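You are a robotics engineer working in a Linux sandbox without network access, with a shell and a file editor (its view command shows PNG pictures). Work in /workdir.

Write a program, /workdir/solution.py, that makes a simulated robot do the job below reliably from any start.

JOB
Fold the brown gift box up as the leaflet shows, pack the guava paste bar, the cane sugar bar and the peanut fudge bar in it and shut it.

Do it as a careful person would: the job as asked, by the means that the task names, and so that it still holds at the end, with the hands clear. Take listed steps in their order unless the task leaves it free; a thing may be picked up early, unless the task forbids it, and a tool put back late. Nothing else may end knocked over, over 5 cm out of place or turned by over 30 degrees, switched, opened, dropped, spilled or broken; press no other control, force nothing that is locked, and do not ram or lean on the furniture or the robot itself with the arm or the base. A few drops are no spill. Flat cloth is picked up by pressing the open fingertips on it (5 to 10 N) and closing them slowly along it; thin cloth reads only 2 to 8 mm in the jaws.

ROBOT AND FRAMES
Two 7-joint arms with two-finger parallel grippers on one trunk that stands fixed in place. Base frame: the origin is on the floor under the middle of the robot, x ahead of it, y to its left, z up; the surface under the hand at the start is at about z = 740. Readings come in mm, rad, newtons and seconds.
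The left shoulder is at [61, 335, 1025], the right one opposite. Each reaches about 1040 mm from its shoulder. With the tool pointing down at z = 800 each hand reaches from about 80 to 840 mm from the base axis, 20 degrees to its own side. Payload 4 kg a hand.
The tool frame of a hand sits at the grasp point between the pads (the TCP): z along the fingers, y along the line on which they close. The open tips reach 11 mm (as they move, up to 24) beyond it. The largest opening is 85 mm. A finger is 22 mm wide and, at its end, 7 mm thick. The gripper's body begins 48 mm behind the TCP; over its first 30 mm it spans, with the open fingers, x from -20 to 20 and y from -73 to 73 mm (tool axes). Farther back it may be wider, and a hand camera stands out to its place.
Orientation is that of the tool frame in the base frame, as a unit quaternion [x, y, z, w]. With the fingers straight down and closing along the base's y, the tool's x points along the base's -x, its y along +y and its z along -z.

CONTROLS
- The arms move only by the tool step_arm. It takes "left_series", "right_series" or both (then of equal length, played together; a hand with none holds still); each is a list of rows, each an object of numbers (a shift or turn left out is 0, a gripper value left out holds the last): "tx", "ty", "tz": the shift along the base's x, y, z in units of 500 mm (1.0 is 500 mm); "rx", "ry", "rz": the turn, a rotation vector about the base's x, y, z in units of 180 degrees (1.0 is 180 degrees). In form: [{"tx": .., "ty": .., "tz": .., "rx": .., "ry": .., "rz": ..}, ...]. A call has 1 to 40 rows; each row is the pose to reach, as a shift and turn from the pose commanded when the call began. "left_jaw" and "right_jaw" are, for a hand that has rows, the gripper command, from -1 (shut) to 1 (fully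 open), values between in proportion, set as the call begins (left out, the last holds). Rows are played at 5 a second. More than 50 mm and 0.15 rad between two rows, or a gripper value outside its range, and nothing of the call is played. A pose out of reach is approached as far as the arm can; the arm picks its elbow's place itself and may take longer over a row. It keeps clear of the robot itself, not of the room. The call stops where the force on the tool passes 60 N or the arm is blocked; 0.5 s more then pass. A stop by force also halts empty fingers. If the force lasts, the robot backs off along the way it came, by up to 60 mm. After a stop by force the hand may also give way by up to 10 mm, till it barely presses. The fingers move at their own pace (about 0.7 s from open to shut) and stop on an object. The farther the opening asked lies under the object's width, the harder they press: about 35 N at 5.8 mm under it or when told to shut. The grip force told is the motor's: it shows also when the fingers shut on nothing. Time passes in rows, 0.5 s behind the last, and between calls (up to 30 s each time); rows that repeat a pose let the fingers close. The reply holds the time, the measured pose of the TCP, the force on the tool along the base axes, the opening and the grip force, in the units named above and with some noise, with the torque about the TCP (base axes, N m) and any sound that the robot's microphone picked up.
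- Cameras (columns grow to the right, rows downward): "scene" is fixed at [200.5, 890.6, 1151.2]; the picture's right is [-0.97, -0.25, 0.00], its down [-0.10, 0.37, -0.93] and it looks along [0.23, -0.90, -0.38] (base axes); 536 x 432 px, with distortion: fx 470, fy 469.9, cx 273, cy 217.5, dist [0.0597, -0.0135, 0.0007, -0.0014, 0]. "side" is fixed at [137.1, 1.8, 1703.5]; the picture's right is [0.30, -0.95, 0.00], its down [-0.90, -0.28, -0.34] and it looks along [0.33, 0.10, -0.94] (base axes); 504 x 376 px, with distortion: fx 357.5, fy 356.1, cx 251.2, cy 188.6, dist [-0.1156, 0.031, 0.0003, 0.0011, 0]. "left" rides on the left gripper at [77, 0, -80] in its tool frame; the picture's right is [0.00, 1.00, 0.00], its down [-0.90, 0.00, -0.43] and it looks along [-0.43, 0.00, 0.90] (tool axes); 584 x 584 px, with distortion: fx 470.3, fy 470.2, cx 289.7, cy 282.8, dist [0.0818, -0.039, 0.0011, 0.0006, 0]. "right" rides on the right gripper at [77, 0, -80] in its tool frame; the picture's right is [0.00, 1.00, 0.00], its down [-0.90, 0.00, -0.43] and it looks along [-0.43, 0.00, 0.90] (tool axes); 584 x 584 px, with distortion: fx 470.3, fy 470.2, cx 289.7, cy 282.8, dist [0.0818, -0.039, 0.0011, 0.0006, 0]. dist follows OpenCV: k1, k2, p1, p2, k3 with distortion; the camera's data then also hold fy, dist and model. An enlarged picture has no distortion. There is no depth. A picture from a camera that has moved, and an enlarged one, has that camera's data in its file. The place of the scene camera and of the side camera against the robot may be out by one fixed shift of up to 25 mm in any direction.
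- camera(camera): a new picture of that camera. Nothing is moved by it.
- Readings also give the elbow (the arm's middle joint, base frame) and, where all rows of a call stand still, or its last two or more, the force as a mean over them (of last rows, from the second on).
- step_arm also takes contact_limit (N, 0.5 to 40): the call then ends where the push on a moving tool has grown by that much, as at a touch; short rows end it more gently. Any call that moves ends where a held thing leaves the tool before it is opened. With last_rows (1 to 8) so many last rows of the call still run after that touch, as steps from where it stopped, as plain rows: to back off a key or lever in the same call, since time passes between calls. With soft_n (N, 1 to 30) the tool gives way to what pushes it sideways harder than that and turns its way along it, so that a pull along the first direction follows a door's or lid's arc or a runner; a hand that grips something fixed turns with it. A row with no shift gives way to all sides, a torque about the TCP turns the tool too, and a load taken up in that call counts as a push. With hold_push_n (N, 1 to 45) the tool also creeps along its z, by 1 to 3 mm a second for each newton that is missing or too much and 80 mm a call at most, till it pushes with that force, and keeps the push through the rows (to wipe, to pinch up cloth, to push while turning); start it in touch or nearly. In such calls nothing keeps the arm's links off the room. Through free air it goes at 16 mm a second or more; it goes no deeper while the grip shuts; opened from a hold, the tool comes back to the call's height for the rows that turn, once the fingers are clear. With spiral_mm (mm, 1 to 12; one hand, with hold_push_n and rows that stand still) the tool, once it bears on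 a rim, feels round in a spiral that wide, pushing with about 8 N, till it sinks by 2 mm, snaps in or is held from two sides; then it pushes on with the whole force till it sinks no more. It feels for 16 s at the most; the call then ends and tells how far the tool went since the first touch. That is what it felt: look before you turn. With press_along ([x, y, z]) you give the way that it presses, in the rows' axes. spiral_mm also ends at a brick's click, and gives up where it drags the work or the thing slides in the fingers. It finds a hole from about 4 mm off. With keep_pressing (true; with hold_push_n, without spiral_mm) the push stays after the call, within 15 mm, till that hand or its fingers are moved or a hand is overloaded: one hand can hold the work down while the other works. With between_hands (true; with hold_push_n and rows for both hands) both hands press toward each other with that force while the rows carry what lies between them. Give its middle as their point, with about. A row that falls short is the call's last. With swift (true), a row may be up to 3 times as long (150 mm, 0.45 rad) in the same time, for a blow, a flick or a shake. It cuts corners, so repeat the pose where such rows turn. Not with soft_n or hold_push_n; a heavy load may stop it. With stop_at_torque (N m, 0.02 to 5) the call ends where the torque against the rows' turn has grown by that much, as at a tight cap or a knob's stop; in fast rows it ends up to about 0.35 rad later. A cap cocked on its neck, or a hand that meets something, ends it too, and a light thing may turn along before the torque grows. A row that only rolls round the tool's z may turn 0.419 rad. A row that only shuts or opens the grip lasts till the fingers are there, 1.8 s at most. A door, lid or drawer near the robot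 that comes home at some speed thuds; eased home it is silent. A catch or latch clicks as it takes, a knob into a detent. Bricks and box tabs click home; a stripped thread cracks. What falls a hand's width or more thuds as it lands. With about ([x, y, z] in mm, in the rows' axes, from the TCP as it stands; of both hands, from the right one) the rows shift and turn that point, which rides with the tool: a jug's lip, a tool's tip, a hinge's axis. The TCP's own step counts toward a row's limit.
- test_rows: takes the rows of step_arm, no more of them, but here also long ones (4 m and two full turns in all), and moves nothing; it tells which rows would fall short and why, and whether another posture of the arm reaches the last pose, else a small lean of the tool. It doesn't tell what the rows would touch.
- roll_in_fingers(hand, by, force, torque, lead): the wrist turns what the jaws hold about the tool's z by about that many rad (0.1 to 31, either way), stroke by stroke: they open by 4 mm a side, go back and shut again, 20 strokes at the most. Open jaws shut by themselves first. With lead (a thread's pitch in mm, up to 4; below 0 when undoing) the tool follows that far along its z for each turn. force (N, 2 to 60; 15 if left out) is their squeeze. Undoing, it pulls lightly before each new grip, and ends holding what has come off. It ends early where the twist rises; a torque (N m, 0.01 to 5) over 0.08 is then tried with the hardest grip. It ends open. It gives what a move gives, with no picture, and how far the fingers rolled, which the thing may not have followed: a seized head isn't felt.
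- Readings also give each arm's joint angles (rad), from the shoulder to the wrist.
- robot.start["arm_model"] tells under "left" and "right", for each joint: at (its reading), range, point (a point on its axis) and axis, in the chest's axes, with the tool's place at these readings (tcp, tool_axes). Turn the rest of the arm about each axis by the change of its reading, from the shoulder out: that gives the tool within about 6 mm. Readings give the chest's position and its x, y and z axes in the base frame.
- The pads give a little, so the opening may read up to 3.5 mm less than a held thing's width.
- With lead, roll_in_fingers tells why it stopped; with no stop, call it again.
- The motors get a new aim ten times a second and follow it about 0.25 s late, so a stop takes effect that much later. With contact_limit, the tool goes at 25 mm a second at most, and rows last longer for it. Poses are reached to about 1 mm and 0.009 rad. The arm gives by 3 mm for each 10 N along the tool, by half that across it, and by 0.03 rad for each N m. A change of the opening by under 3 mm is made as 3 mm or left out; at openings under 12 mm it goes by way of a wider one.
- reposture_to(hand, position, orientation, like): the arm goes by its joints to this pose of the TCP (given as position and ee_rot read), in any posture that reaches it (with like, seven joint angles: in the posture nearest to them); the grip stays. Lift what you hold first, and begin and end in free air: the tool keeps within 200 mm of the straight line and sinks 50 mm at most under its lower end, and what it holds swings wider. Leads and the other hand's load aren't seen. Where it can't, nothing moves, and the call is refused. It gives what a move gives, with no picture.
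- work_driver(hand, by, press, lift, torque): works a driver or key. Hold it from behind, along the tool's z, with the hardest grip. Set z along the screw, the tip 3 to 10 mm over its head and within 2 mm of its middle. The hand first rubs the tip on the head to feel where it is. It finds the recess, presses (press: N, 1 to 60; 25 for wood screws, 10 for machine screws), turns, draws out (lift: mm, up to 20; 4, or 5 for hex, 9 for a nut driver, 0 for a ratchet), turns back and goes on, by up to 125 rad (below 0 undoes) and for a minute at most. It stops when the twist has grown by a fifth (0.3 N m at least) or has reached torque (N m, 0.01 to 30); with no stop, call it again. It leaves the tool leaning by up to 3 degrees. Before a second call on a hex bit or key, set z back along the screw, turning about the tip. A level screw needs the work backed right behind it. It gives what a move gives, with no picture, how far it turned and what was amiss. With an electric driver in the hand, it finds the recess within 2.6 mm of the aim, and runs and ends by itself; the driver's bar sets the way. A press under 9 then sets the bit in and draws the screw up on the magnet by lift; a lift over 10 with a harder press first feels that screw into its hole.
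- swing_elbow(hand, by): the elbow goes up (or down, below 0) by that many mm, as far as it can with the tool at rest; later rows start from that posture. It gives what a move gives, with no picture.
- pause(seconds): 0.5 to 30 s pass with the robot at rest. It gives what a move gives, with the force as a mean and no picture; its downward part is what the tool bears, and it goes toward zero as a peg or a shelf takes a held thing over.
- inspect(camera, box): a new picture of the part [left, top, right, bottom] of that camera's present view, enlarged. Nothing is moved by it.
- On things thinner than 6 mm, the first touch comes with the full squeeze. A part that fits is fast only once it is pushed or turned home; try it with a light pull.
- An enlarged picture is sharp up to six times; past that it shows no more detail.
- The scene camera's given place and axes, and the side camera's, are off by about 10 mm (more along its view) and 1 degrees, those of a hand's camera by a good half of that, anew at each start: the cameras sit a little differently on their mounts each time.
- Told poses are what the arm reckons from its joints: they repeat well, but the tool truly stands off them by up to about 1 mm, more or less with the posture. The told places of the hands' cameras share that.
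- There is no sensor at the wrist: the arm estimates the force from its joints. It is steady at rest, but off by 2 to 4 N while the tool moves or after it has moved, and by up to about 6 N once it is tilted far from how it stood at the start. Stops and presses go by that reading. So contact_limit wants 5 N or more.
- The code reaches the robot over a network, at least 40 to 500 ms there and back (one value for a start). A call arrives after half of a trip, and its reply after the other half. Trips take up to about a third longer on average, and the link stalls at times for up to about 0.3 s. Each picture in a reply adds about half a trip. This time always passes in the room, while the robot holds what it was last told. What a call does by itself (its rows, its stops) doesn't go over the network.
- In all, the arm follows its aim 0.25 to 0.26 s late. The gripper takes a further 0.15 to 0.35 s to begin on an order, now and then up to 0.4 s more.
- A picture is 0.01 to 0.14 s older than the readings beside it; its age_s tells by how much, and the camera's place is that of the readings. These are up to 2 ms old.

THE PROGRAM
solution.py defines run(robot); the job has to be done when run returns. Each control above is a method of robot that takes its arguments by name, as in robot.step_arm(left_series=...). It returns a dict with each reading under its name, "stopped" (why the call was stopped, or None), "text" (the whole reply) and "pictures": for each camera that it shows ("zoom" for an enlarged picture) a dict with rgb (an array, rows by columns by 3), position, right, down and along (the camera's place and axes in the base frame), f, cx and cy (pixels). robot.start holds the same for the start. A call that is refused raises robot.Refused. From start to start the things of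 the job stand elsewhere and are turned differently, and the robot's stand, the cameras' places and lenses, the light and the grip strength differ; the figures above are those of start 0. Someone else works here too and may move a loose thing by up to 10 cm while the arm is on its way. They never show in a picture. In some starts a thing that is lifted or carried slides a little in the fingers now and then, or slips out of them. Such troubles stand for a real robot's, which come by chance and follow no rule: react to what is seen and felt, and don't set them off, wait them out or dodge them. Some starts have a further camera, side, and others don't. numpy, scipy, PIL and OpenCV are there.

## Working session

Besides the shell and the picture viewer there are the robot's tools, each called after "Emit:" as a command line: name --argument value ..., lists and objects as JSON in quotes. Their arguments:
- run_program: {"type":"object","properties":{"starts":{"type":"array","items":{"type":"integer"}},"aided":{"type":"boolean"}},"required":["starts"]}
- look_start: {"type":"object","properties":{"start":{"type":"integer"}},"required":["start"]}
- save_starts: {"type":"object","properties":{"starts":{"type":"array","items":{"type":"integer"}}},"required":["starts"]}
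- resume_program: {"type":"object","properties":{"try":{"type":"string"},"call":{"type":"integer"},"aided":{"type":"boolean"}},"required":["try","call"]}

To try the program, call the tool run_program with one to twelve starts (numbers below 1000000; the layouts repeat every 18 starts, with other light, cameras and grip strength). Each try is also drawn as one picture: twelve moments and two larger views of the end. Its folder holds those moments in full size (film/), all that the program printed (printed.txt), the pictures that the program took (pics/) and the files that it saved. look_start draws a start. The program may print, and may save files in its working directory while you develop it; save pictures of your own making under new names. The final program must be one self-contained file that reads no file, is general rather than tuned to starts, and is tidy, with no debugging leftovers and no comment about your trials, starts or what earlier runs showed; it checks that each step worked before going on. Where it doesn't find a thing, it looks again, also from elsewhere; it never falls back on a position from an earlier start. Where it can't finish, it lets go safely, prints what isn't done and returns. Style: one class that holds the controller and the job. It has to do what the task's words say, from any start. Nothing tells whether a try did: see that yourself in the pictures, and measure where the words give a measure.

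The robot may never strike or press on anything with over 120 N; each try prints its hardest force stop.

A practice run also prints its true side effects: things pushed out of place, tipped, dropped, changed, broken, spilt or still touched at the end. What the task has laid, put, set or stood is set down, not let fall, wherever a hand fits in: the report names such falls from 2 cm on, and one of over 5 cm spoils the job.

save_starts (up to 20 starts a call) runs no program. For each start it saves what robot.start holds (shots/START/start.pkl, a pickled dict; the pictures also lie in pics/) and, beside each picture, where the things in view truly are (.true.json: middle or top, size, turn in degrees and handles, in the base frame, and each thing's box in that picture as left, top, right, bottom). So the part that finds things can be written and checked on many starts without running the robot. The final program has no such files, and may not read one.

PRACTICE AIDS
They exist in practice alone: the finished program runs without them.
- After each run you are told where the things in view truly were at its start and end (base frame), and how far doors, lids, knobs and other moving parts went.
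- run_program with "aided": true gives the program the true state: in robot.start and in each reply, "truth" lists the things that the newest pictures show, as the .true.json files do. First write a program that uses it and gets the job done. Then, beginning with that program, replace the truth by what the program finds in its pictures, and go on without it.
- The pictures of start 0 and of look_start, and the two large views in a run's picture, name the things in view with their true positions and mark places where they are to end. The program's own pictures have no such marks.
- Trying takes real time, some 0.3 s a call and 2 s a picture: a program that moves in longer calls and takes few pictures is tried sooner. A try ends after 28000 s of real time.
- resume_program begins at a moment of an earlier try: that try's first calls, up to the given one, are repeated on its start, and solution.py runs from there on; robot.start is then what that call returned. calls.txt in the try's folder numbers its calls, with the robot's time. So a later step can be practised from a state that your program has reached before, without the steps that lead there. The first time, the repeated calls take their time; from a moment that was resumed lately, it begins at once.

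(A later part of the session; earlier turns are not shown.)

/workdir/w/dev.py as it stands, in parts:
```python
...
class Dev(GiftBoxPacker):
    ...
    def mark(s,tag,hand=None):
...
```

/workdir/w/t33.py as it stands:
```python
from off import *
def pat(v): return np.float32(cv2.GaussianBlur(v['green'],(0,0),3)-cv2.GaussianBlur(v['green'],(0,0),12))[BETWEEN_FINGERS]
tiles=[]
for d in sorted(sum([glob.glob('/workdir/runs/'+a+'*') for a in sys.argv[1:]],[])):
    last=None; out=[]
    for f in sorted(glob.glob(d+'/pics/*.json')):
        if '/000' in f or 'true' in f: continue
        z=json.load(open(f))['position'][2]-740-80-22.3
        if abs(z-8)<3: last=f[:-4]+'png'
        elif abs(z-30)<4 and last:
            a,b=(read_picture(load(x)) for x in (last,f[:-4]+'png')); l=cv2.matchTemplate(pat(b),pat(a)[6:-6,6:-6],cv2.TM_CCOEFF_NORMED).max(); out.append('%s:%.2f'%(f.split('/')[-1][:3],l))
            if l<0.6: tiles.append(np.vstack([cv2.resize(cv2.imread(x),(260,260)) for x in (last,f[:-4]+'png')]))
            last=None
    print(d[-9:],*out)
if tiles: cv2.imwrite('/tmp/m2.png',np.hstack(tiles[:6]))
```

Emit:
run_program --starts '[1814,1815,1816,1817]'

```text
start 1814: the program ran to its end; ended at 1886 s after 664 calls; force stops 0; side effects: none; picture: runs/073_start1814/film.png
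truly, at the start (base frame, mm): brown gift box middle [444.0, 67.0, 741.0], turned -75.0 degrees; guava paste bar middle [660.0, 213.0, 750.0], turned 120.0 degrees; brown gift box inside top [448.0, 68.0, 742.0], turned -75.0 degrees; cane sugar bar middle [354.0, 247.0, 750.0], turned 78.0 degrees; peanut fudge bar middle [545.0, -277.0, 748.0], turned 76.0 degrees; brown gift box right inner wall middle [492.0, -118.0, 741.0], turned to -0.0 degrees (shut 90.0, open 0.0); brown gift box right wall top middle [484.0, -85.0, 741.0], turned to -0.0 degrees (shut 90.0, open 0.0); brown gift box right outer wall middle [475.0, -52.0, 741.0], turned to -0.0 degrees (shut 90.0, open 0.0); brown gift box left inner wall middle [396.0, 252.0, 741.0], turned to 0.0 degrees (shut 90.0, open 0.0); brown gift box left back ear middle [499.0, 198.0, 741.0], turned to 0.0 degrees (shut 90.0, open 0.0); brown gift box left wall top middle [405.0, 219.0, 741.0], turned to 0.0 degrees (shut 90.0, open 0.0); brown gift box left outer wall middle [413.0, 186.0, 741.0], turned to -0.0 degrees (shut 90.0, open 0.0); brown gift box right back ear middle [556.0, -21.0, 741.0], turned to -0.0 degrees (shut 90.0, open 0.0); brown gift box right front ear middle [389.0, -64.0, 741.0], turned to -0.0 degrees (shut 90.0, open 0.0); brown gift box left lid wing middle [587.0, 214.0, 741.0], turned to 0.0 degrees (shut 90.0, open 0.0); brown gift box left front ear middle [332.0, 155.0, 741.0], turned to 0.0 degrees (shut 90.0, open 0.0)
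truly, at the end (base frame, mm): brown gift box middle [430.0, -150.0, 741.0], turned 0.0 degrees; guava paste bar middle [484.0, -144.0, 750.0], turned 89.0 degrees; brown gift box inside top [430.0, -146.0, 742.0], turned 0.0 degrees; cane sugar bar middle [382.0, -145.0, 750.0], turned 91.0 degrees; peanut fudge bar middle [433.0, -148.0, 750.0], turned -90.0 degrees; brown gift box front wall middle [431.0, -206.0, 773.0], turned to 89.4 degrees (shut 90.0, open 0.0); brown gift box tuck flap middle [431.0, -204.0, 772.0], turned to 88.2 degrees (shut 90.0, open 0.0); brown gift box lid middle [430.0, -150.0, 803.0], turned to 91.3 degrees (shut 90.0, open 0.0); brown gift box left wall top middle [341.0, -150.0, 805.0], turned to 88.4 degrees (shut 90.0, open 0.0); brown gift box right wall top middle [519.0, -149.0, 805.0], turned to 88.3 degrees (shut 90.0, open 0.0); brown gift box left front ear middle [342.0, -182.0, 772.0], turned to 89.7 degrees (shut 90.0, open 0.0); brown gift box right front ear middle [519.0, -181.0, 772.0], turned to 89.5 degrees (shut 90.0, open 0.0); brown gift box left lid wing middle [350.0, -150.0, 779.0], turned to 95.1 degrees (shut 90.0, open 0.0); brown gift box right lid wing middle [511.0, -149.0, 779.0], turned to 94.6 degrees (shut 90.0, open 0.0); brown gift box left inner wall middle [344.0, -150.0, 774.0], turned to 90.9 degrees (shut 90.0, open 0.0); brown gift box right inner wall middle [516.0, -149.0, 774.0], turned to 91.1 degrees (shut 90.0, open 0.0)
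truly, parts that move: brown gift box right inner wall turns from 90 (shut) to 0 (open) degrees: -0 at the start, -0 to 107.2 on the way, 91.1 at the end; brown gift box right wall top turns from 90 (shut) to 0 (open) degrees: -0 at the start, -0.3 to 103.5 on the way, 88.3 at the end; brown gift box right outer wall turns from 90 (shut) to 0 (open) degrees: -0 at the start, -0 to 90.4 on the way, 89.6 at the end; brown gift box left inner wall turns from 90 (shut) to 0 (open) degrees: 0 at the start, 0 to 106.1 on the way, 90.9 at the end; brown gift box left back ear turns from 90 (shut) to 0 (open) degrees: 0 at the start, -18.7 to 156.1 on the way, 90 at the end; brown gift box left wall top turns from 90 (shut) to 0 (open) degrees: 0 at the start, 0 to 103.4 on the way, 88.4 at the end; brown gift box left outer wall turns from 90 (shut) to 0 (open) degrees: -0 at the start, -0 to 90.4 on the way, 89.6 at the end; brown gift box right back ear turns from 90 (shut) to 0 (open) degrees: -0 at the start, -18.7 to 154.8 on the way, 89.5 at the end
Trouble: the cane sugar bar has been moved
The box is folded, packed and shut.

start 1815: the program ran to its end; ended at 1812 s after 670 calls; force stops 0; side effects: none; picture: runs/073_start1815/film.png
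truly, at the start (base frame, mm): brown gift box middle [448.0, -100.0, 741.0], turned -122.0 degrees; guava paste bar middle [426.0, 282.0, 748.0], turned -124.0 degrees; brown gift box inside top [451.0, -102.0, 742.0], turned -122.0 degrees; cane sugar bar middle [639.0, 244.0, 748.0], turned -117.0 degrees; peanut fudge bar middle [582.0, -289.0, 750.0], turned 75.0 degrees; brown gift box back wall middle [522.0, -147.0, 741.0], turned to -0.0 degrees (shut 90.0, open 0.0); brown gift box right back ear middle [460.0, -241.0, 741.0], turned to 0.0 degrees (shut 90.0, open 0.0); brown gift box lid middle [595.0, -193.0, 741.0], turned to -0.0 degrees (shut 90.0, open 0.0); brown gift box right lid wing middle [539.0, -284.0, 741.0], turned to 0.0 degrees (shut 90.0, open 0.0); brown gift box right outer wall middle [382.0, -203.0, 741.0], turned to 0.0 degrees (shut 90.0, open 0.0); brown gift box left back ear middle [581.0, -50.0, 741.0], turned to -0.0 degrees (shut 90.0, open 0.0); brown gift box left lid wing middle [653.0, -104.0, 741.0], turned to 0.0 degrees (shut 90.0, open 0.0); brown gift box right wall top middle [363.0, -232.0, 741.0], turned to -0.0 degrees (shut 90.0, open 0.0); brown gift box tuck flap middle [666.0, -238.0, 741.0], turned to 0.0 degrees (shut 90.0, open 0.0); brown gift box left outer wall middle [513.0, 4.0, 741.0], turned to -0.0 degrees (shut 90.0, open 0.0); brown gift box right inner wall middle [345.0, -261.0, 741.0], turned to -0.0 degrees (shut 90.0, open 0.0)
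truly, at the end (base frame, mm): brown gift box middle [429.0, -151.0, 741.0], turned 1.0 degrees; guava paste bar middle [483.0, -146.0, 750.0], turned -90.0 degrees; brown gift box inside top [429.0, -147.0, 742.0], turned 1.0 degrees; peanut fudge bar middle [431.0, -148.0, 750.0], turned -89.0 degrees; brown gift box front wall middle [430.0, -207.0, 773.0], turned to 89.4 degrees (shut 90.0, open 0.0); brown gift box tuck flap middle [430.0, -205.0, 772.0], turned to 88.5 degrees (shut 90.0, open 0.0); brown gift box lid middle [429.0, -151.0, 803.0], turned to 91.1 degrees (shut 90.0, open 0.0); brown gift box left wall top middle [341.0, -151.0, 805.0], turned to 88.5 degrees (shut 90.0, open 0.0); brown gift box right wall top middle [518.0, -150.0, 805.0], turned to 88.6 degrees (shut 90.0, open 0.0); brown gift box left front ear middle [341.0, -183.0, 772.0], turned to 89.8 degrees (shut 90.0, open 0.0); brown gift box right front ear middle [518.0, -181.0, 772.0], turned to 89.5 degrees (shut 90.0, open 0.0); brown gift box left lid wing middle [349.0, -151.0, 779.0], turned to 93.9 degrees (shut 90.0, open 0.0); brown gift box right lid wing middle [511.0, -150.0, 779.0], turned to 92.6 degrees (shut 90.0, open 0.0); brown gift box left inner wall middle [343.0, -151.0, 774.0], turned to 90.9 degrees (shut 90.0, open 0.0); brown gift box right inner wall middle [515.0, -150.0, 774.0], turned to 90.8 degrees (shut 90.0, open 0.0); brown gift box left outer wall middle [338.0, -151.0, 773.0], turned to 89.6 degrees (shut 90.0, open 0.0)
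truly, parts that move: brown gift box back wall turns from 90 (shut) to 0 (open) degrees: -0 at the start, -0 to 147.4 on the way, 91 at the end; brown gift box right back ear turns from 90 (shut) to 0 (open) degrees: 0 at the start, -14.3 to 153.1 on the way, 89.5 at the end; brown gift box lid turns from 90 (shut) to 0 (open) degrees: -0 at the start, -3.2 to 91.2 on the way, 91.1 at the end; brown gift box right lid wing turns from 90 (shut) to 0 (open) degrees: 0 at the start, 0 to 157.6 on the way, 92.6 at the end; brown gift box right outer wall turns from 90 (shut) to 0 (open) degrees: 0 at the start, 0 to 90.4 on the way, 89.6 at the end; brown gift box left back ear turns from 90 (shut) to 0 (open) degrees: -0 at the start, -14.3 to 153.6 on the way, 89.7 at the end; brown gift box left lid wing turns from 90 (shut) to 0 (open) degrees: 0 at the start, -0.2 to 159.7 on the way, 93.9 at the end; brown gift box right wall top turns from 90 (shut) to 0 (open) degrees: -0 at the start, -0.3 to 100.5 on the way, 88.6 at the end
Trouble: the box has shifted
The box is folded, packed and shut.

start 1816: the program ran to its end; ended at 1876 s after 751 calls; force stops 0; side effects: none; picture: runs/073_start1816/film.png
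truly, at the start (base frame, mm): brown gift box middle [513.0, -184.0, 741.0], turned -135.0 degrees; guava paste bar middle [436.0, 161.0, 748.0], turned 102.0 degrees; brown gift box inside top [516.0, -187.0, 742.0], turned -135.0 degrees; cane sugar bar middle [546.0, 237.0, 748.0], turned -86.0 degrees; peanut fudge bar middle [340.0, -437.0, 748.0], turned -78.0 degrees; brown gift box right outer wall middle [425.0, -271.0, 741.0], turned to -0.0 degrees (shut 90.0, open 0.0); brown gift box right back ear middle [493.0, -325.0, 741.0], turned to 0.0 degrees (shut 90.0, open 0.0); brown gift box right wall top middle [401.0, -295.0, 741.0], turned to 0.0 degrees (shut 90.0, open 0.0); brown gift box right inner wall middle [377.0, -318.0, 741.0], turned to 0.0 degrees (shut 90.0, open 0.0); brown gift box back wall middle [575.0, -247.0, 741.0], turned to -0.0 degrees (shut 90.0, open 0.0); brown gift box right front ear middle [372.0, -202.0, 741.0], turned to -0.0 degrees (shut 90.0, open 0.0); brown gift box right lid wing middle [561.0, -384.0, 741.0], turned to 0.0 degrees (shut 90.0, open 0.0); brown gift box front wall middle [451.0, -122.0, 741.0], turned to 0.0 degrees (shut 90.0, open 0.0); brown gift box lid middle [636.0, -309.0, 741.0], turned to -0.0 degrees (shut 90.0, open 0.0); brown gift box left front ear middle [533.0, -43.0, 741.0], turned to -0.0 degrees (shut 90.0, open 0.0); brown gift box left back ear middle [654.0, -166.0, 741.0], turned to 0.0 degrees (shut 90.0, open 0.0)
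truly, at the end (base frame, mm): brown gift box middle [433.0, -149.0, 741.0], turned 0.0 degrees; guava paste bar middle [484.0, -145.0, 750.0], turned 90.0 degrees; brown gift box inside top [433.0, -145.0, 742.0], turned 0.0 degrees; cane sugar bar middle [383.0, -148.0, 750.0], turned -89.0 degrees; peanut fudge bar middle [433.0, -147.0, 750.0], turned 90.0 degrees; brown gift box front wall middle [434.0, -205.0, 773.0], turned to 89.6 degrees (shut 90.0, open 0.0); brown gift box tuck flap middle [433.0, -203.0, 772.0], turned to 88.2 degrees (shut 90.0, open 0.0); brown gift box lid middle [433.0, -149.0, 803.0], turned to 91.4 degrees (shut 90.0, open 0.0); brown gift box left wall top middle [344.0, -150.0, 805.0], turned to 88.6 degrees (shut 90.0, open 0.0); brown gift box right wall top middle [522.0, -148.0, 805.0], turned to 88.3 degrees (shut 90.0, open 0.0); brown gift box left front ear middle [345.0, -181.0, 772.0], turned to 89.7 degrees (shut 90.0, open 0.0); brown gift box right front ear middle [522.0, -180.0, 772.0], turned to 89.5 degrees (shut 90.0, open 0.0); brown gift box left lid wing middle [353.0, -150.0, 779.0], turned to 95.3 degrees (shut 90.0, open 0.0); brown gift box right lid wing middle [513.0, -148.0, 779.0], turned to 95.2 degrees (shut 90.0, open 0.0); brown gift box left inner wall middle [347.0, -150.0, 774.0], turned to 90.8 degrees (shut 90.0, open 0.0); brown gift box left outer wall middle [342.0, -150.0, 773.0], turned to 89.6 degrees (shut 90.0, open 0.0)
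truly, parts that move: brown gift box right outer wall turns from 90 (shut) to 0 (open) degrees: -0 at the start, -0 to 90.4 on the way, 89.6 at the end; brown gift box right back ear turns from 90 (shut) to 0 (open) degrees: 0 at the start, -21.6 to 155.7 on the way, 89.5 at the end; brown gift box right wall top turns from 90 (shut) to 0 (open) degrees: 0 at the start, -0.4 to 103.8 on the way, 88.3 at the end; brown gift box right inner wall turns from 90 (shut) to 0 (open) degrees: 0 at the start, 0 to 106.5 on the way, 91.1 at the end; brown gift box back wall turns from 90 (shut) to 0 (open) degrees: -0 at the start, -0 to 149.5 on the way, 90.7 at the end; brown gift box right front ear turns from 90 (shut) to 0 (open) degrees: -0 at the start, -11.6 to 154.1 on the way, 89.5 at the end; brown gift box right lid wing turns from 90 (shut) to 0 (open) degrees: 0 at the start, -0.3 to 159.8 on the way, 95.2 at the end; brown gift box front wall turns from 90 (shut) to 0 (open) degrees: 0 at the start, 0 to 146.5 on the way, 89.6 at the end
Trouble: the bar has slipped
Trouble: the bar has slipped
The box is folded, packed and shut.

start 1817: the program ran to its end; ended at 1782 s after 681 calls; force stops 0; side effects: none; picture: runs/073_start1817/film.png
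truly, at the start (base frame, mm): brown gift box middle [440.0, 17.0, 741.0], turned -51.0 degrees; guava paste bar middle [401.0, 344.0, 748.0], turned -30.0 degrees; brown gift box inside top [443.0, 20.0, 742.0], turned -51.0 degrees; cane sugar bar middle [512.0, 245.0, 750.0], turned -22.0 degrees; peanut fudge bar middle [387.0, -296.0, 748.0], turned 152.0 degrees; brown gift box left lid wing middle [510.0, 211.0, 741.0], turned to -0.0 degrees (shut 90.0, open 0.0); brown gift box right front ear middle [444.0, -125.0, 741.0], turned to -0.0 degrees (shut 90.0, open 0.0); brown gift box right outer wall middle [517.0, -78.0, 741.0], turned to -0.0 degrees (shut 90.0, open 0.0); brown gift box left back ear middle [436.0, 160.0, 741.0], turned to 0.0 degrees (shut 90.0, open 0.0); brown gift box right wall top middle [539.0, -105.0, 741.0], turned to -0.0 degrees (shut 90.0, open 0.0); brown gift box front wall middle [372.0, -38.0, 741.0], turned to 0.0 degrees (shut 90.0, open 0.0); brown gift box right inner wall middle [560.0, -131.0, 741.0], turned to -0.0 degrees (shut 90.0, open 0.0); brown gift box lid middle [576.0, 128.0, 741.0], turned to -0.0 degrees (shut 90.0, open 0.0); brown gift box right back ear middle [578.0, -16.0, 741.0], turned to 0.0 degrees (shut 90.0, open 0.0); brown gift box left inner wall middle [320.0, 166.0, 741.0], turned to -0.0 degrees (shut 90.0, open 0.0); brown gift box left wall top middle [341.0, 140.0, 741.0], turned to -0.0 degrees (shut 90.0, open 0.0)
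truly, at the end (base frame, mm): brown gift box middle [431.0, -150.0, 741.0], turned 1.0 degrees; guava paste bar middle [480.0, -144.0, 750.0], turned -90.0 degrees; brown gift box inside top [431.0, -146.0, 742.0], turned 1.0 degrees; cane sugar bar middle [380.0, -146.0, 750.0], turned -88.0 degrees; peanut fudge bar middle [430.0, -148.0, 750.0], turned 91.0 degrees; brown gift box front wall middle [432.0, -206.0, 773.0], turned to 89.4 degrees (shut 90.0, open 0.0); brown gift box tuck flap middle [432.0, -204.0, 772.0], turned to 88.5 degrees (shut 90.0, open 0.0); brown gift box lid middle [431.0, -150.0, 803.0], turned to 91.2 degrees (shut 90.0, open 0.0); brown gift box left wall top middle [342.0, -151.0, 805.0], turned to 88.6 degrees (shut 90.0, open 0.0); brown gift box left front ear middle [343.0, -183.0, 772.0], turned to 89.6 degrees (shut 90.0, open 0.0); brown gift box right wall top middle [520.0, -148.0, 805.0], turned to 88.5 degrees (shut 90.0, open 0.0); brown gift box right front ear middle [520.0, -179.0, 772.0], turned to 89.5 degrees (shut 90.0, open 0.0); brown gift box left lid wing middle [351.0, -151.0, 779.0], turned to 95.5 degrees (shut 90.0, open 0.0); brown gift box right lid wing middle [511.0, -148.0, 779.0], turned to 96.2 degrees (shut 90.0, open 0.0); brown gift box left inner wall middle [345.0, -151.0, 774.0], turned to 90.8 degrees (shut 90.0, open 0.0); brown gift box left outer wall middle [340.0, -151.0, 773.0], turned to 89.6 degrees (shut 90.0, open 0.0)
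truly, parts that move: brown gift box left lid wing turns from 90 (shut) to 0 (open) degrees: -0 at the start, -0.2 to 160.5 on the way, 95.5 at the end; brown gift box right front ear turns from 90 (shut) to 0 (open) degrees: -0 at the start, -12.3 to 154.5 on the way, 89.5 at the end; brown gift box right outer wall turns from 90 (shut) to 0 (open) degrees: -0 at the start, -0 to 90.4 on the way, 89.6 at the end; brown gift box left back ear turns from 90 (shut) to 0 (open) degrees: 0 at the start, -14.7 to 152.7 on the way, 89.5 at the end; brown gift box right wall top turns from 90 (shut) to 0 (open) degrees: -0 at the start, -0.3 to 103.7 on the way, 88.5 at the end; brown gift box front wall turns from 90 (shut) to 0 (open) degrees: 0 at the start, 0 to 146.8 on the way, 89.4 at the end; brown gift box right inner wall turns from 90 (shut) to 0 (open) degrees: -0 at the start, -0 to 105.6 on the way, 90.8 at the end; brown gift box lid turns from 90 (shut) to 0 (open) degrees: -0 at the start, -3.6 to 91.3 on the way, 91.2 at the end
Trouble: the box has shifted
The box is folded, packed and shut.
```

```bash
cd /workdir/w; python3 t33.py 073; python3 - <<'E'
import cv2,numpy as np,glob
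R=sorted(glob.glob('/workdir/runs/073*'))
top=np.hstack([cv2.resize(cv2.imread(sorted(glob.glob(d+'/film/*.png'))[-1]),(300,240)) for d in R])
def pics(d): return [f for f in sorted(glob.glob(d+'/pics/*.png')) if '/000' not in f]
P=pics(R[1]); mid=np.hstack([cv2.resize(cv2.imread(P[i]),(300,300)) for i in (-17,-14,-6,-2)])
b=cv2.imread('/tmp/m2.png'); b=cv2.resize(b,(b.shape[1]*150//260,300)); 
cv2.imwrite('/tmp/m.png',np.vstack([top,mid,np.pad(b,((0,0),(0,1200-b.shape[1]),(0,0)))]))
E
cd ..; cmp solution.py w/final_v1.py && for d in runs/073*; do cmp $d/solution.py solution.py; done && echo "solution.py unchanged"; grep -c "mark(\|open(\|pickle\|truth" solution.py; grep -h Trouble runs/07[123]*/printed.txt | sort | uniq -c; grep -l "slipped" runs/07[123]*/printed.txt | wc -l
```

```text
start1814 073:1.00 101:1.00 128:1.00 490:0.95 541:0.96 590:0.95
start1815 071:0.99 098:1.00 125:0.97 508:0.98 542:0.98 591:0.91
start1816 073:0.04 146:1.00 171:0.97 529:0.96 565:0.10 626:0.95 675:0.91
start1817 070:1.00 098:0.99 124:0.93 521:0.96 554:0.95 603:0.96
solution.py unchanged
0
      8 Trouble: the bar has slipped
      4 Trouble: the box has shifted
      2 Trouble: the cane sugar bar has been moved
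      1 Trouble: the guava paste bar has been moved
      1 Trouble: the guava paste bar is gone
5
```

View /tmp/m.png

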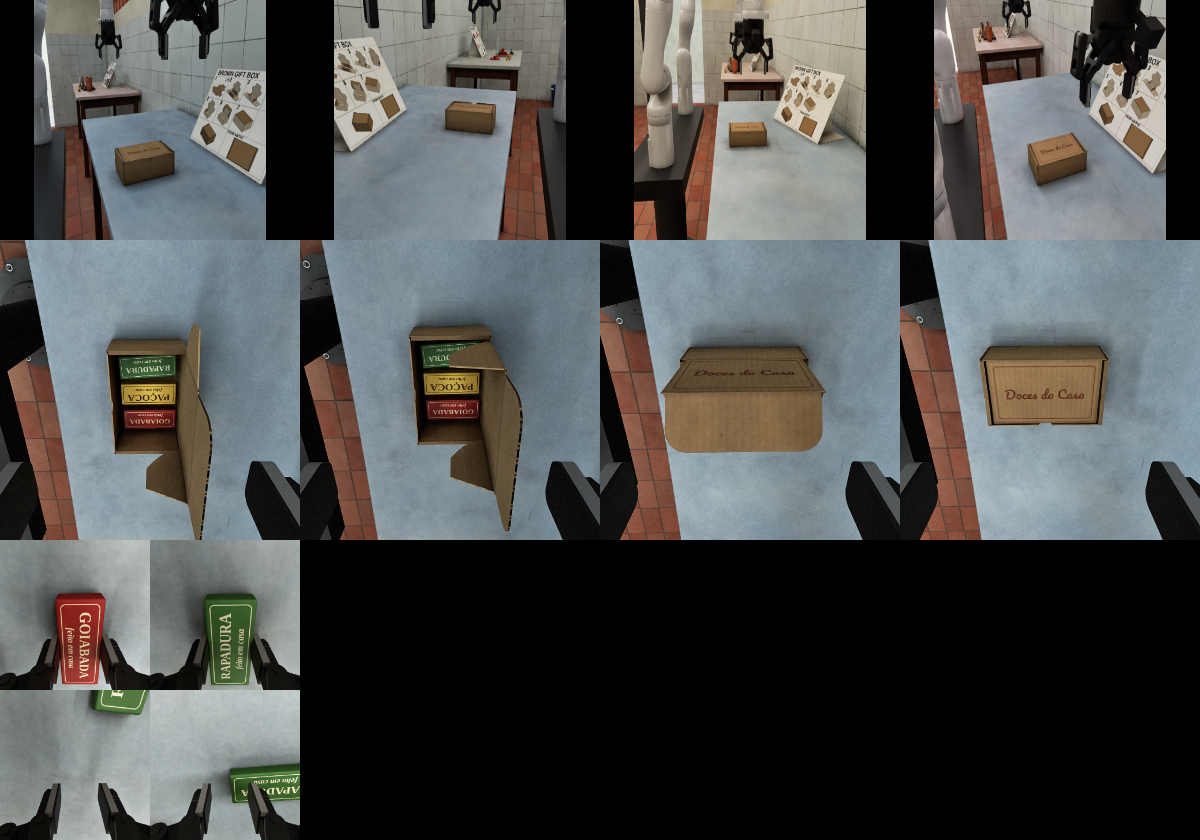

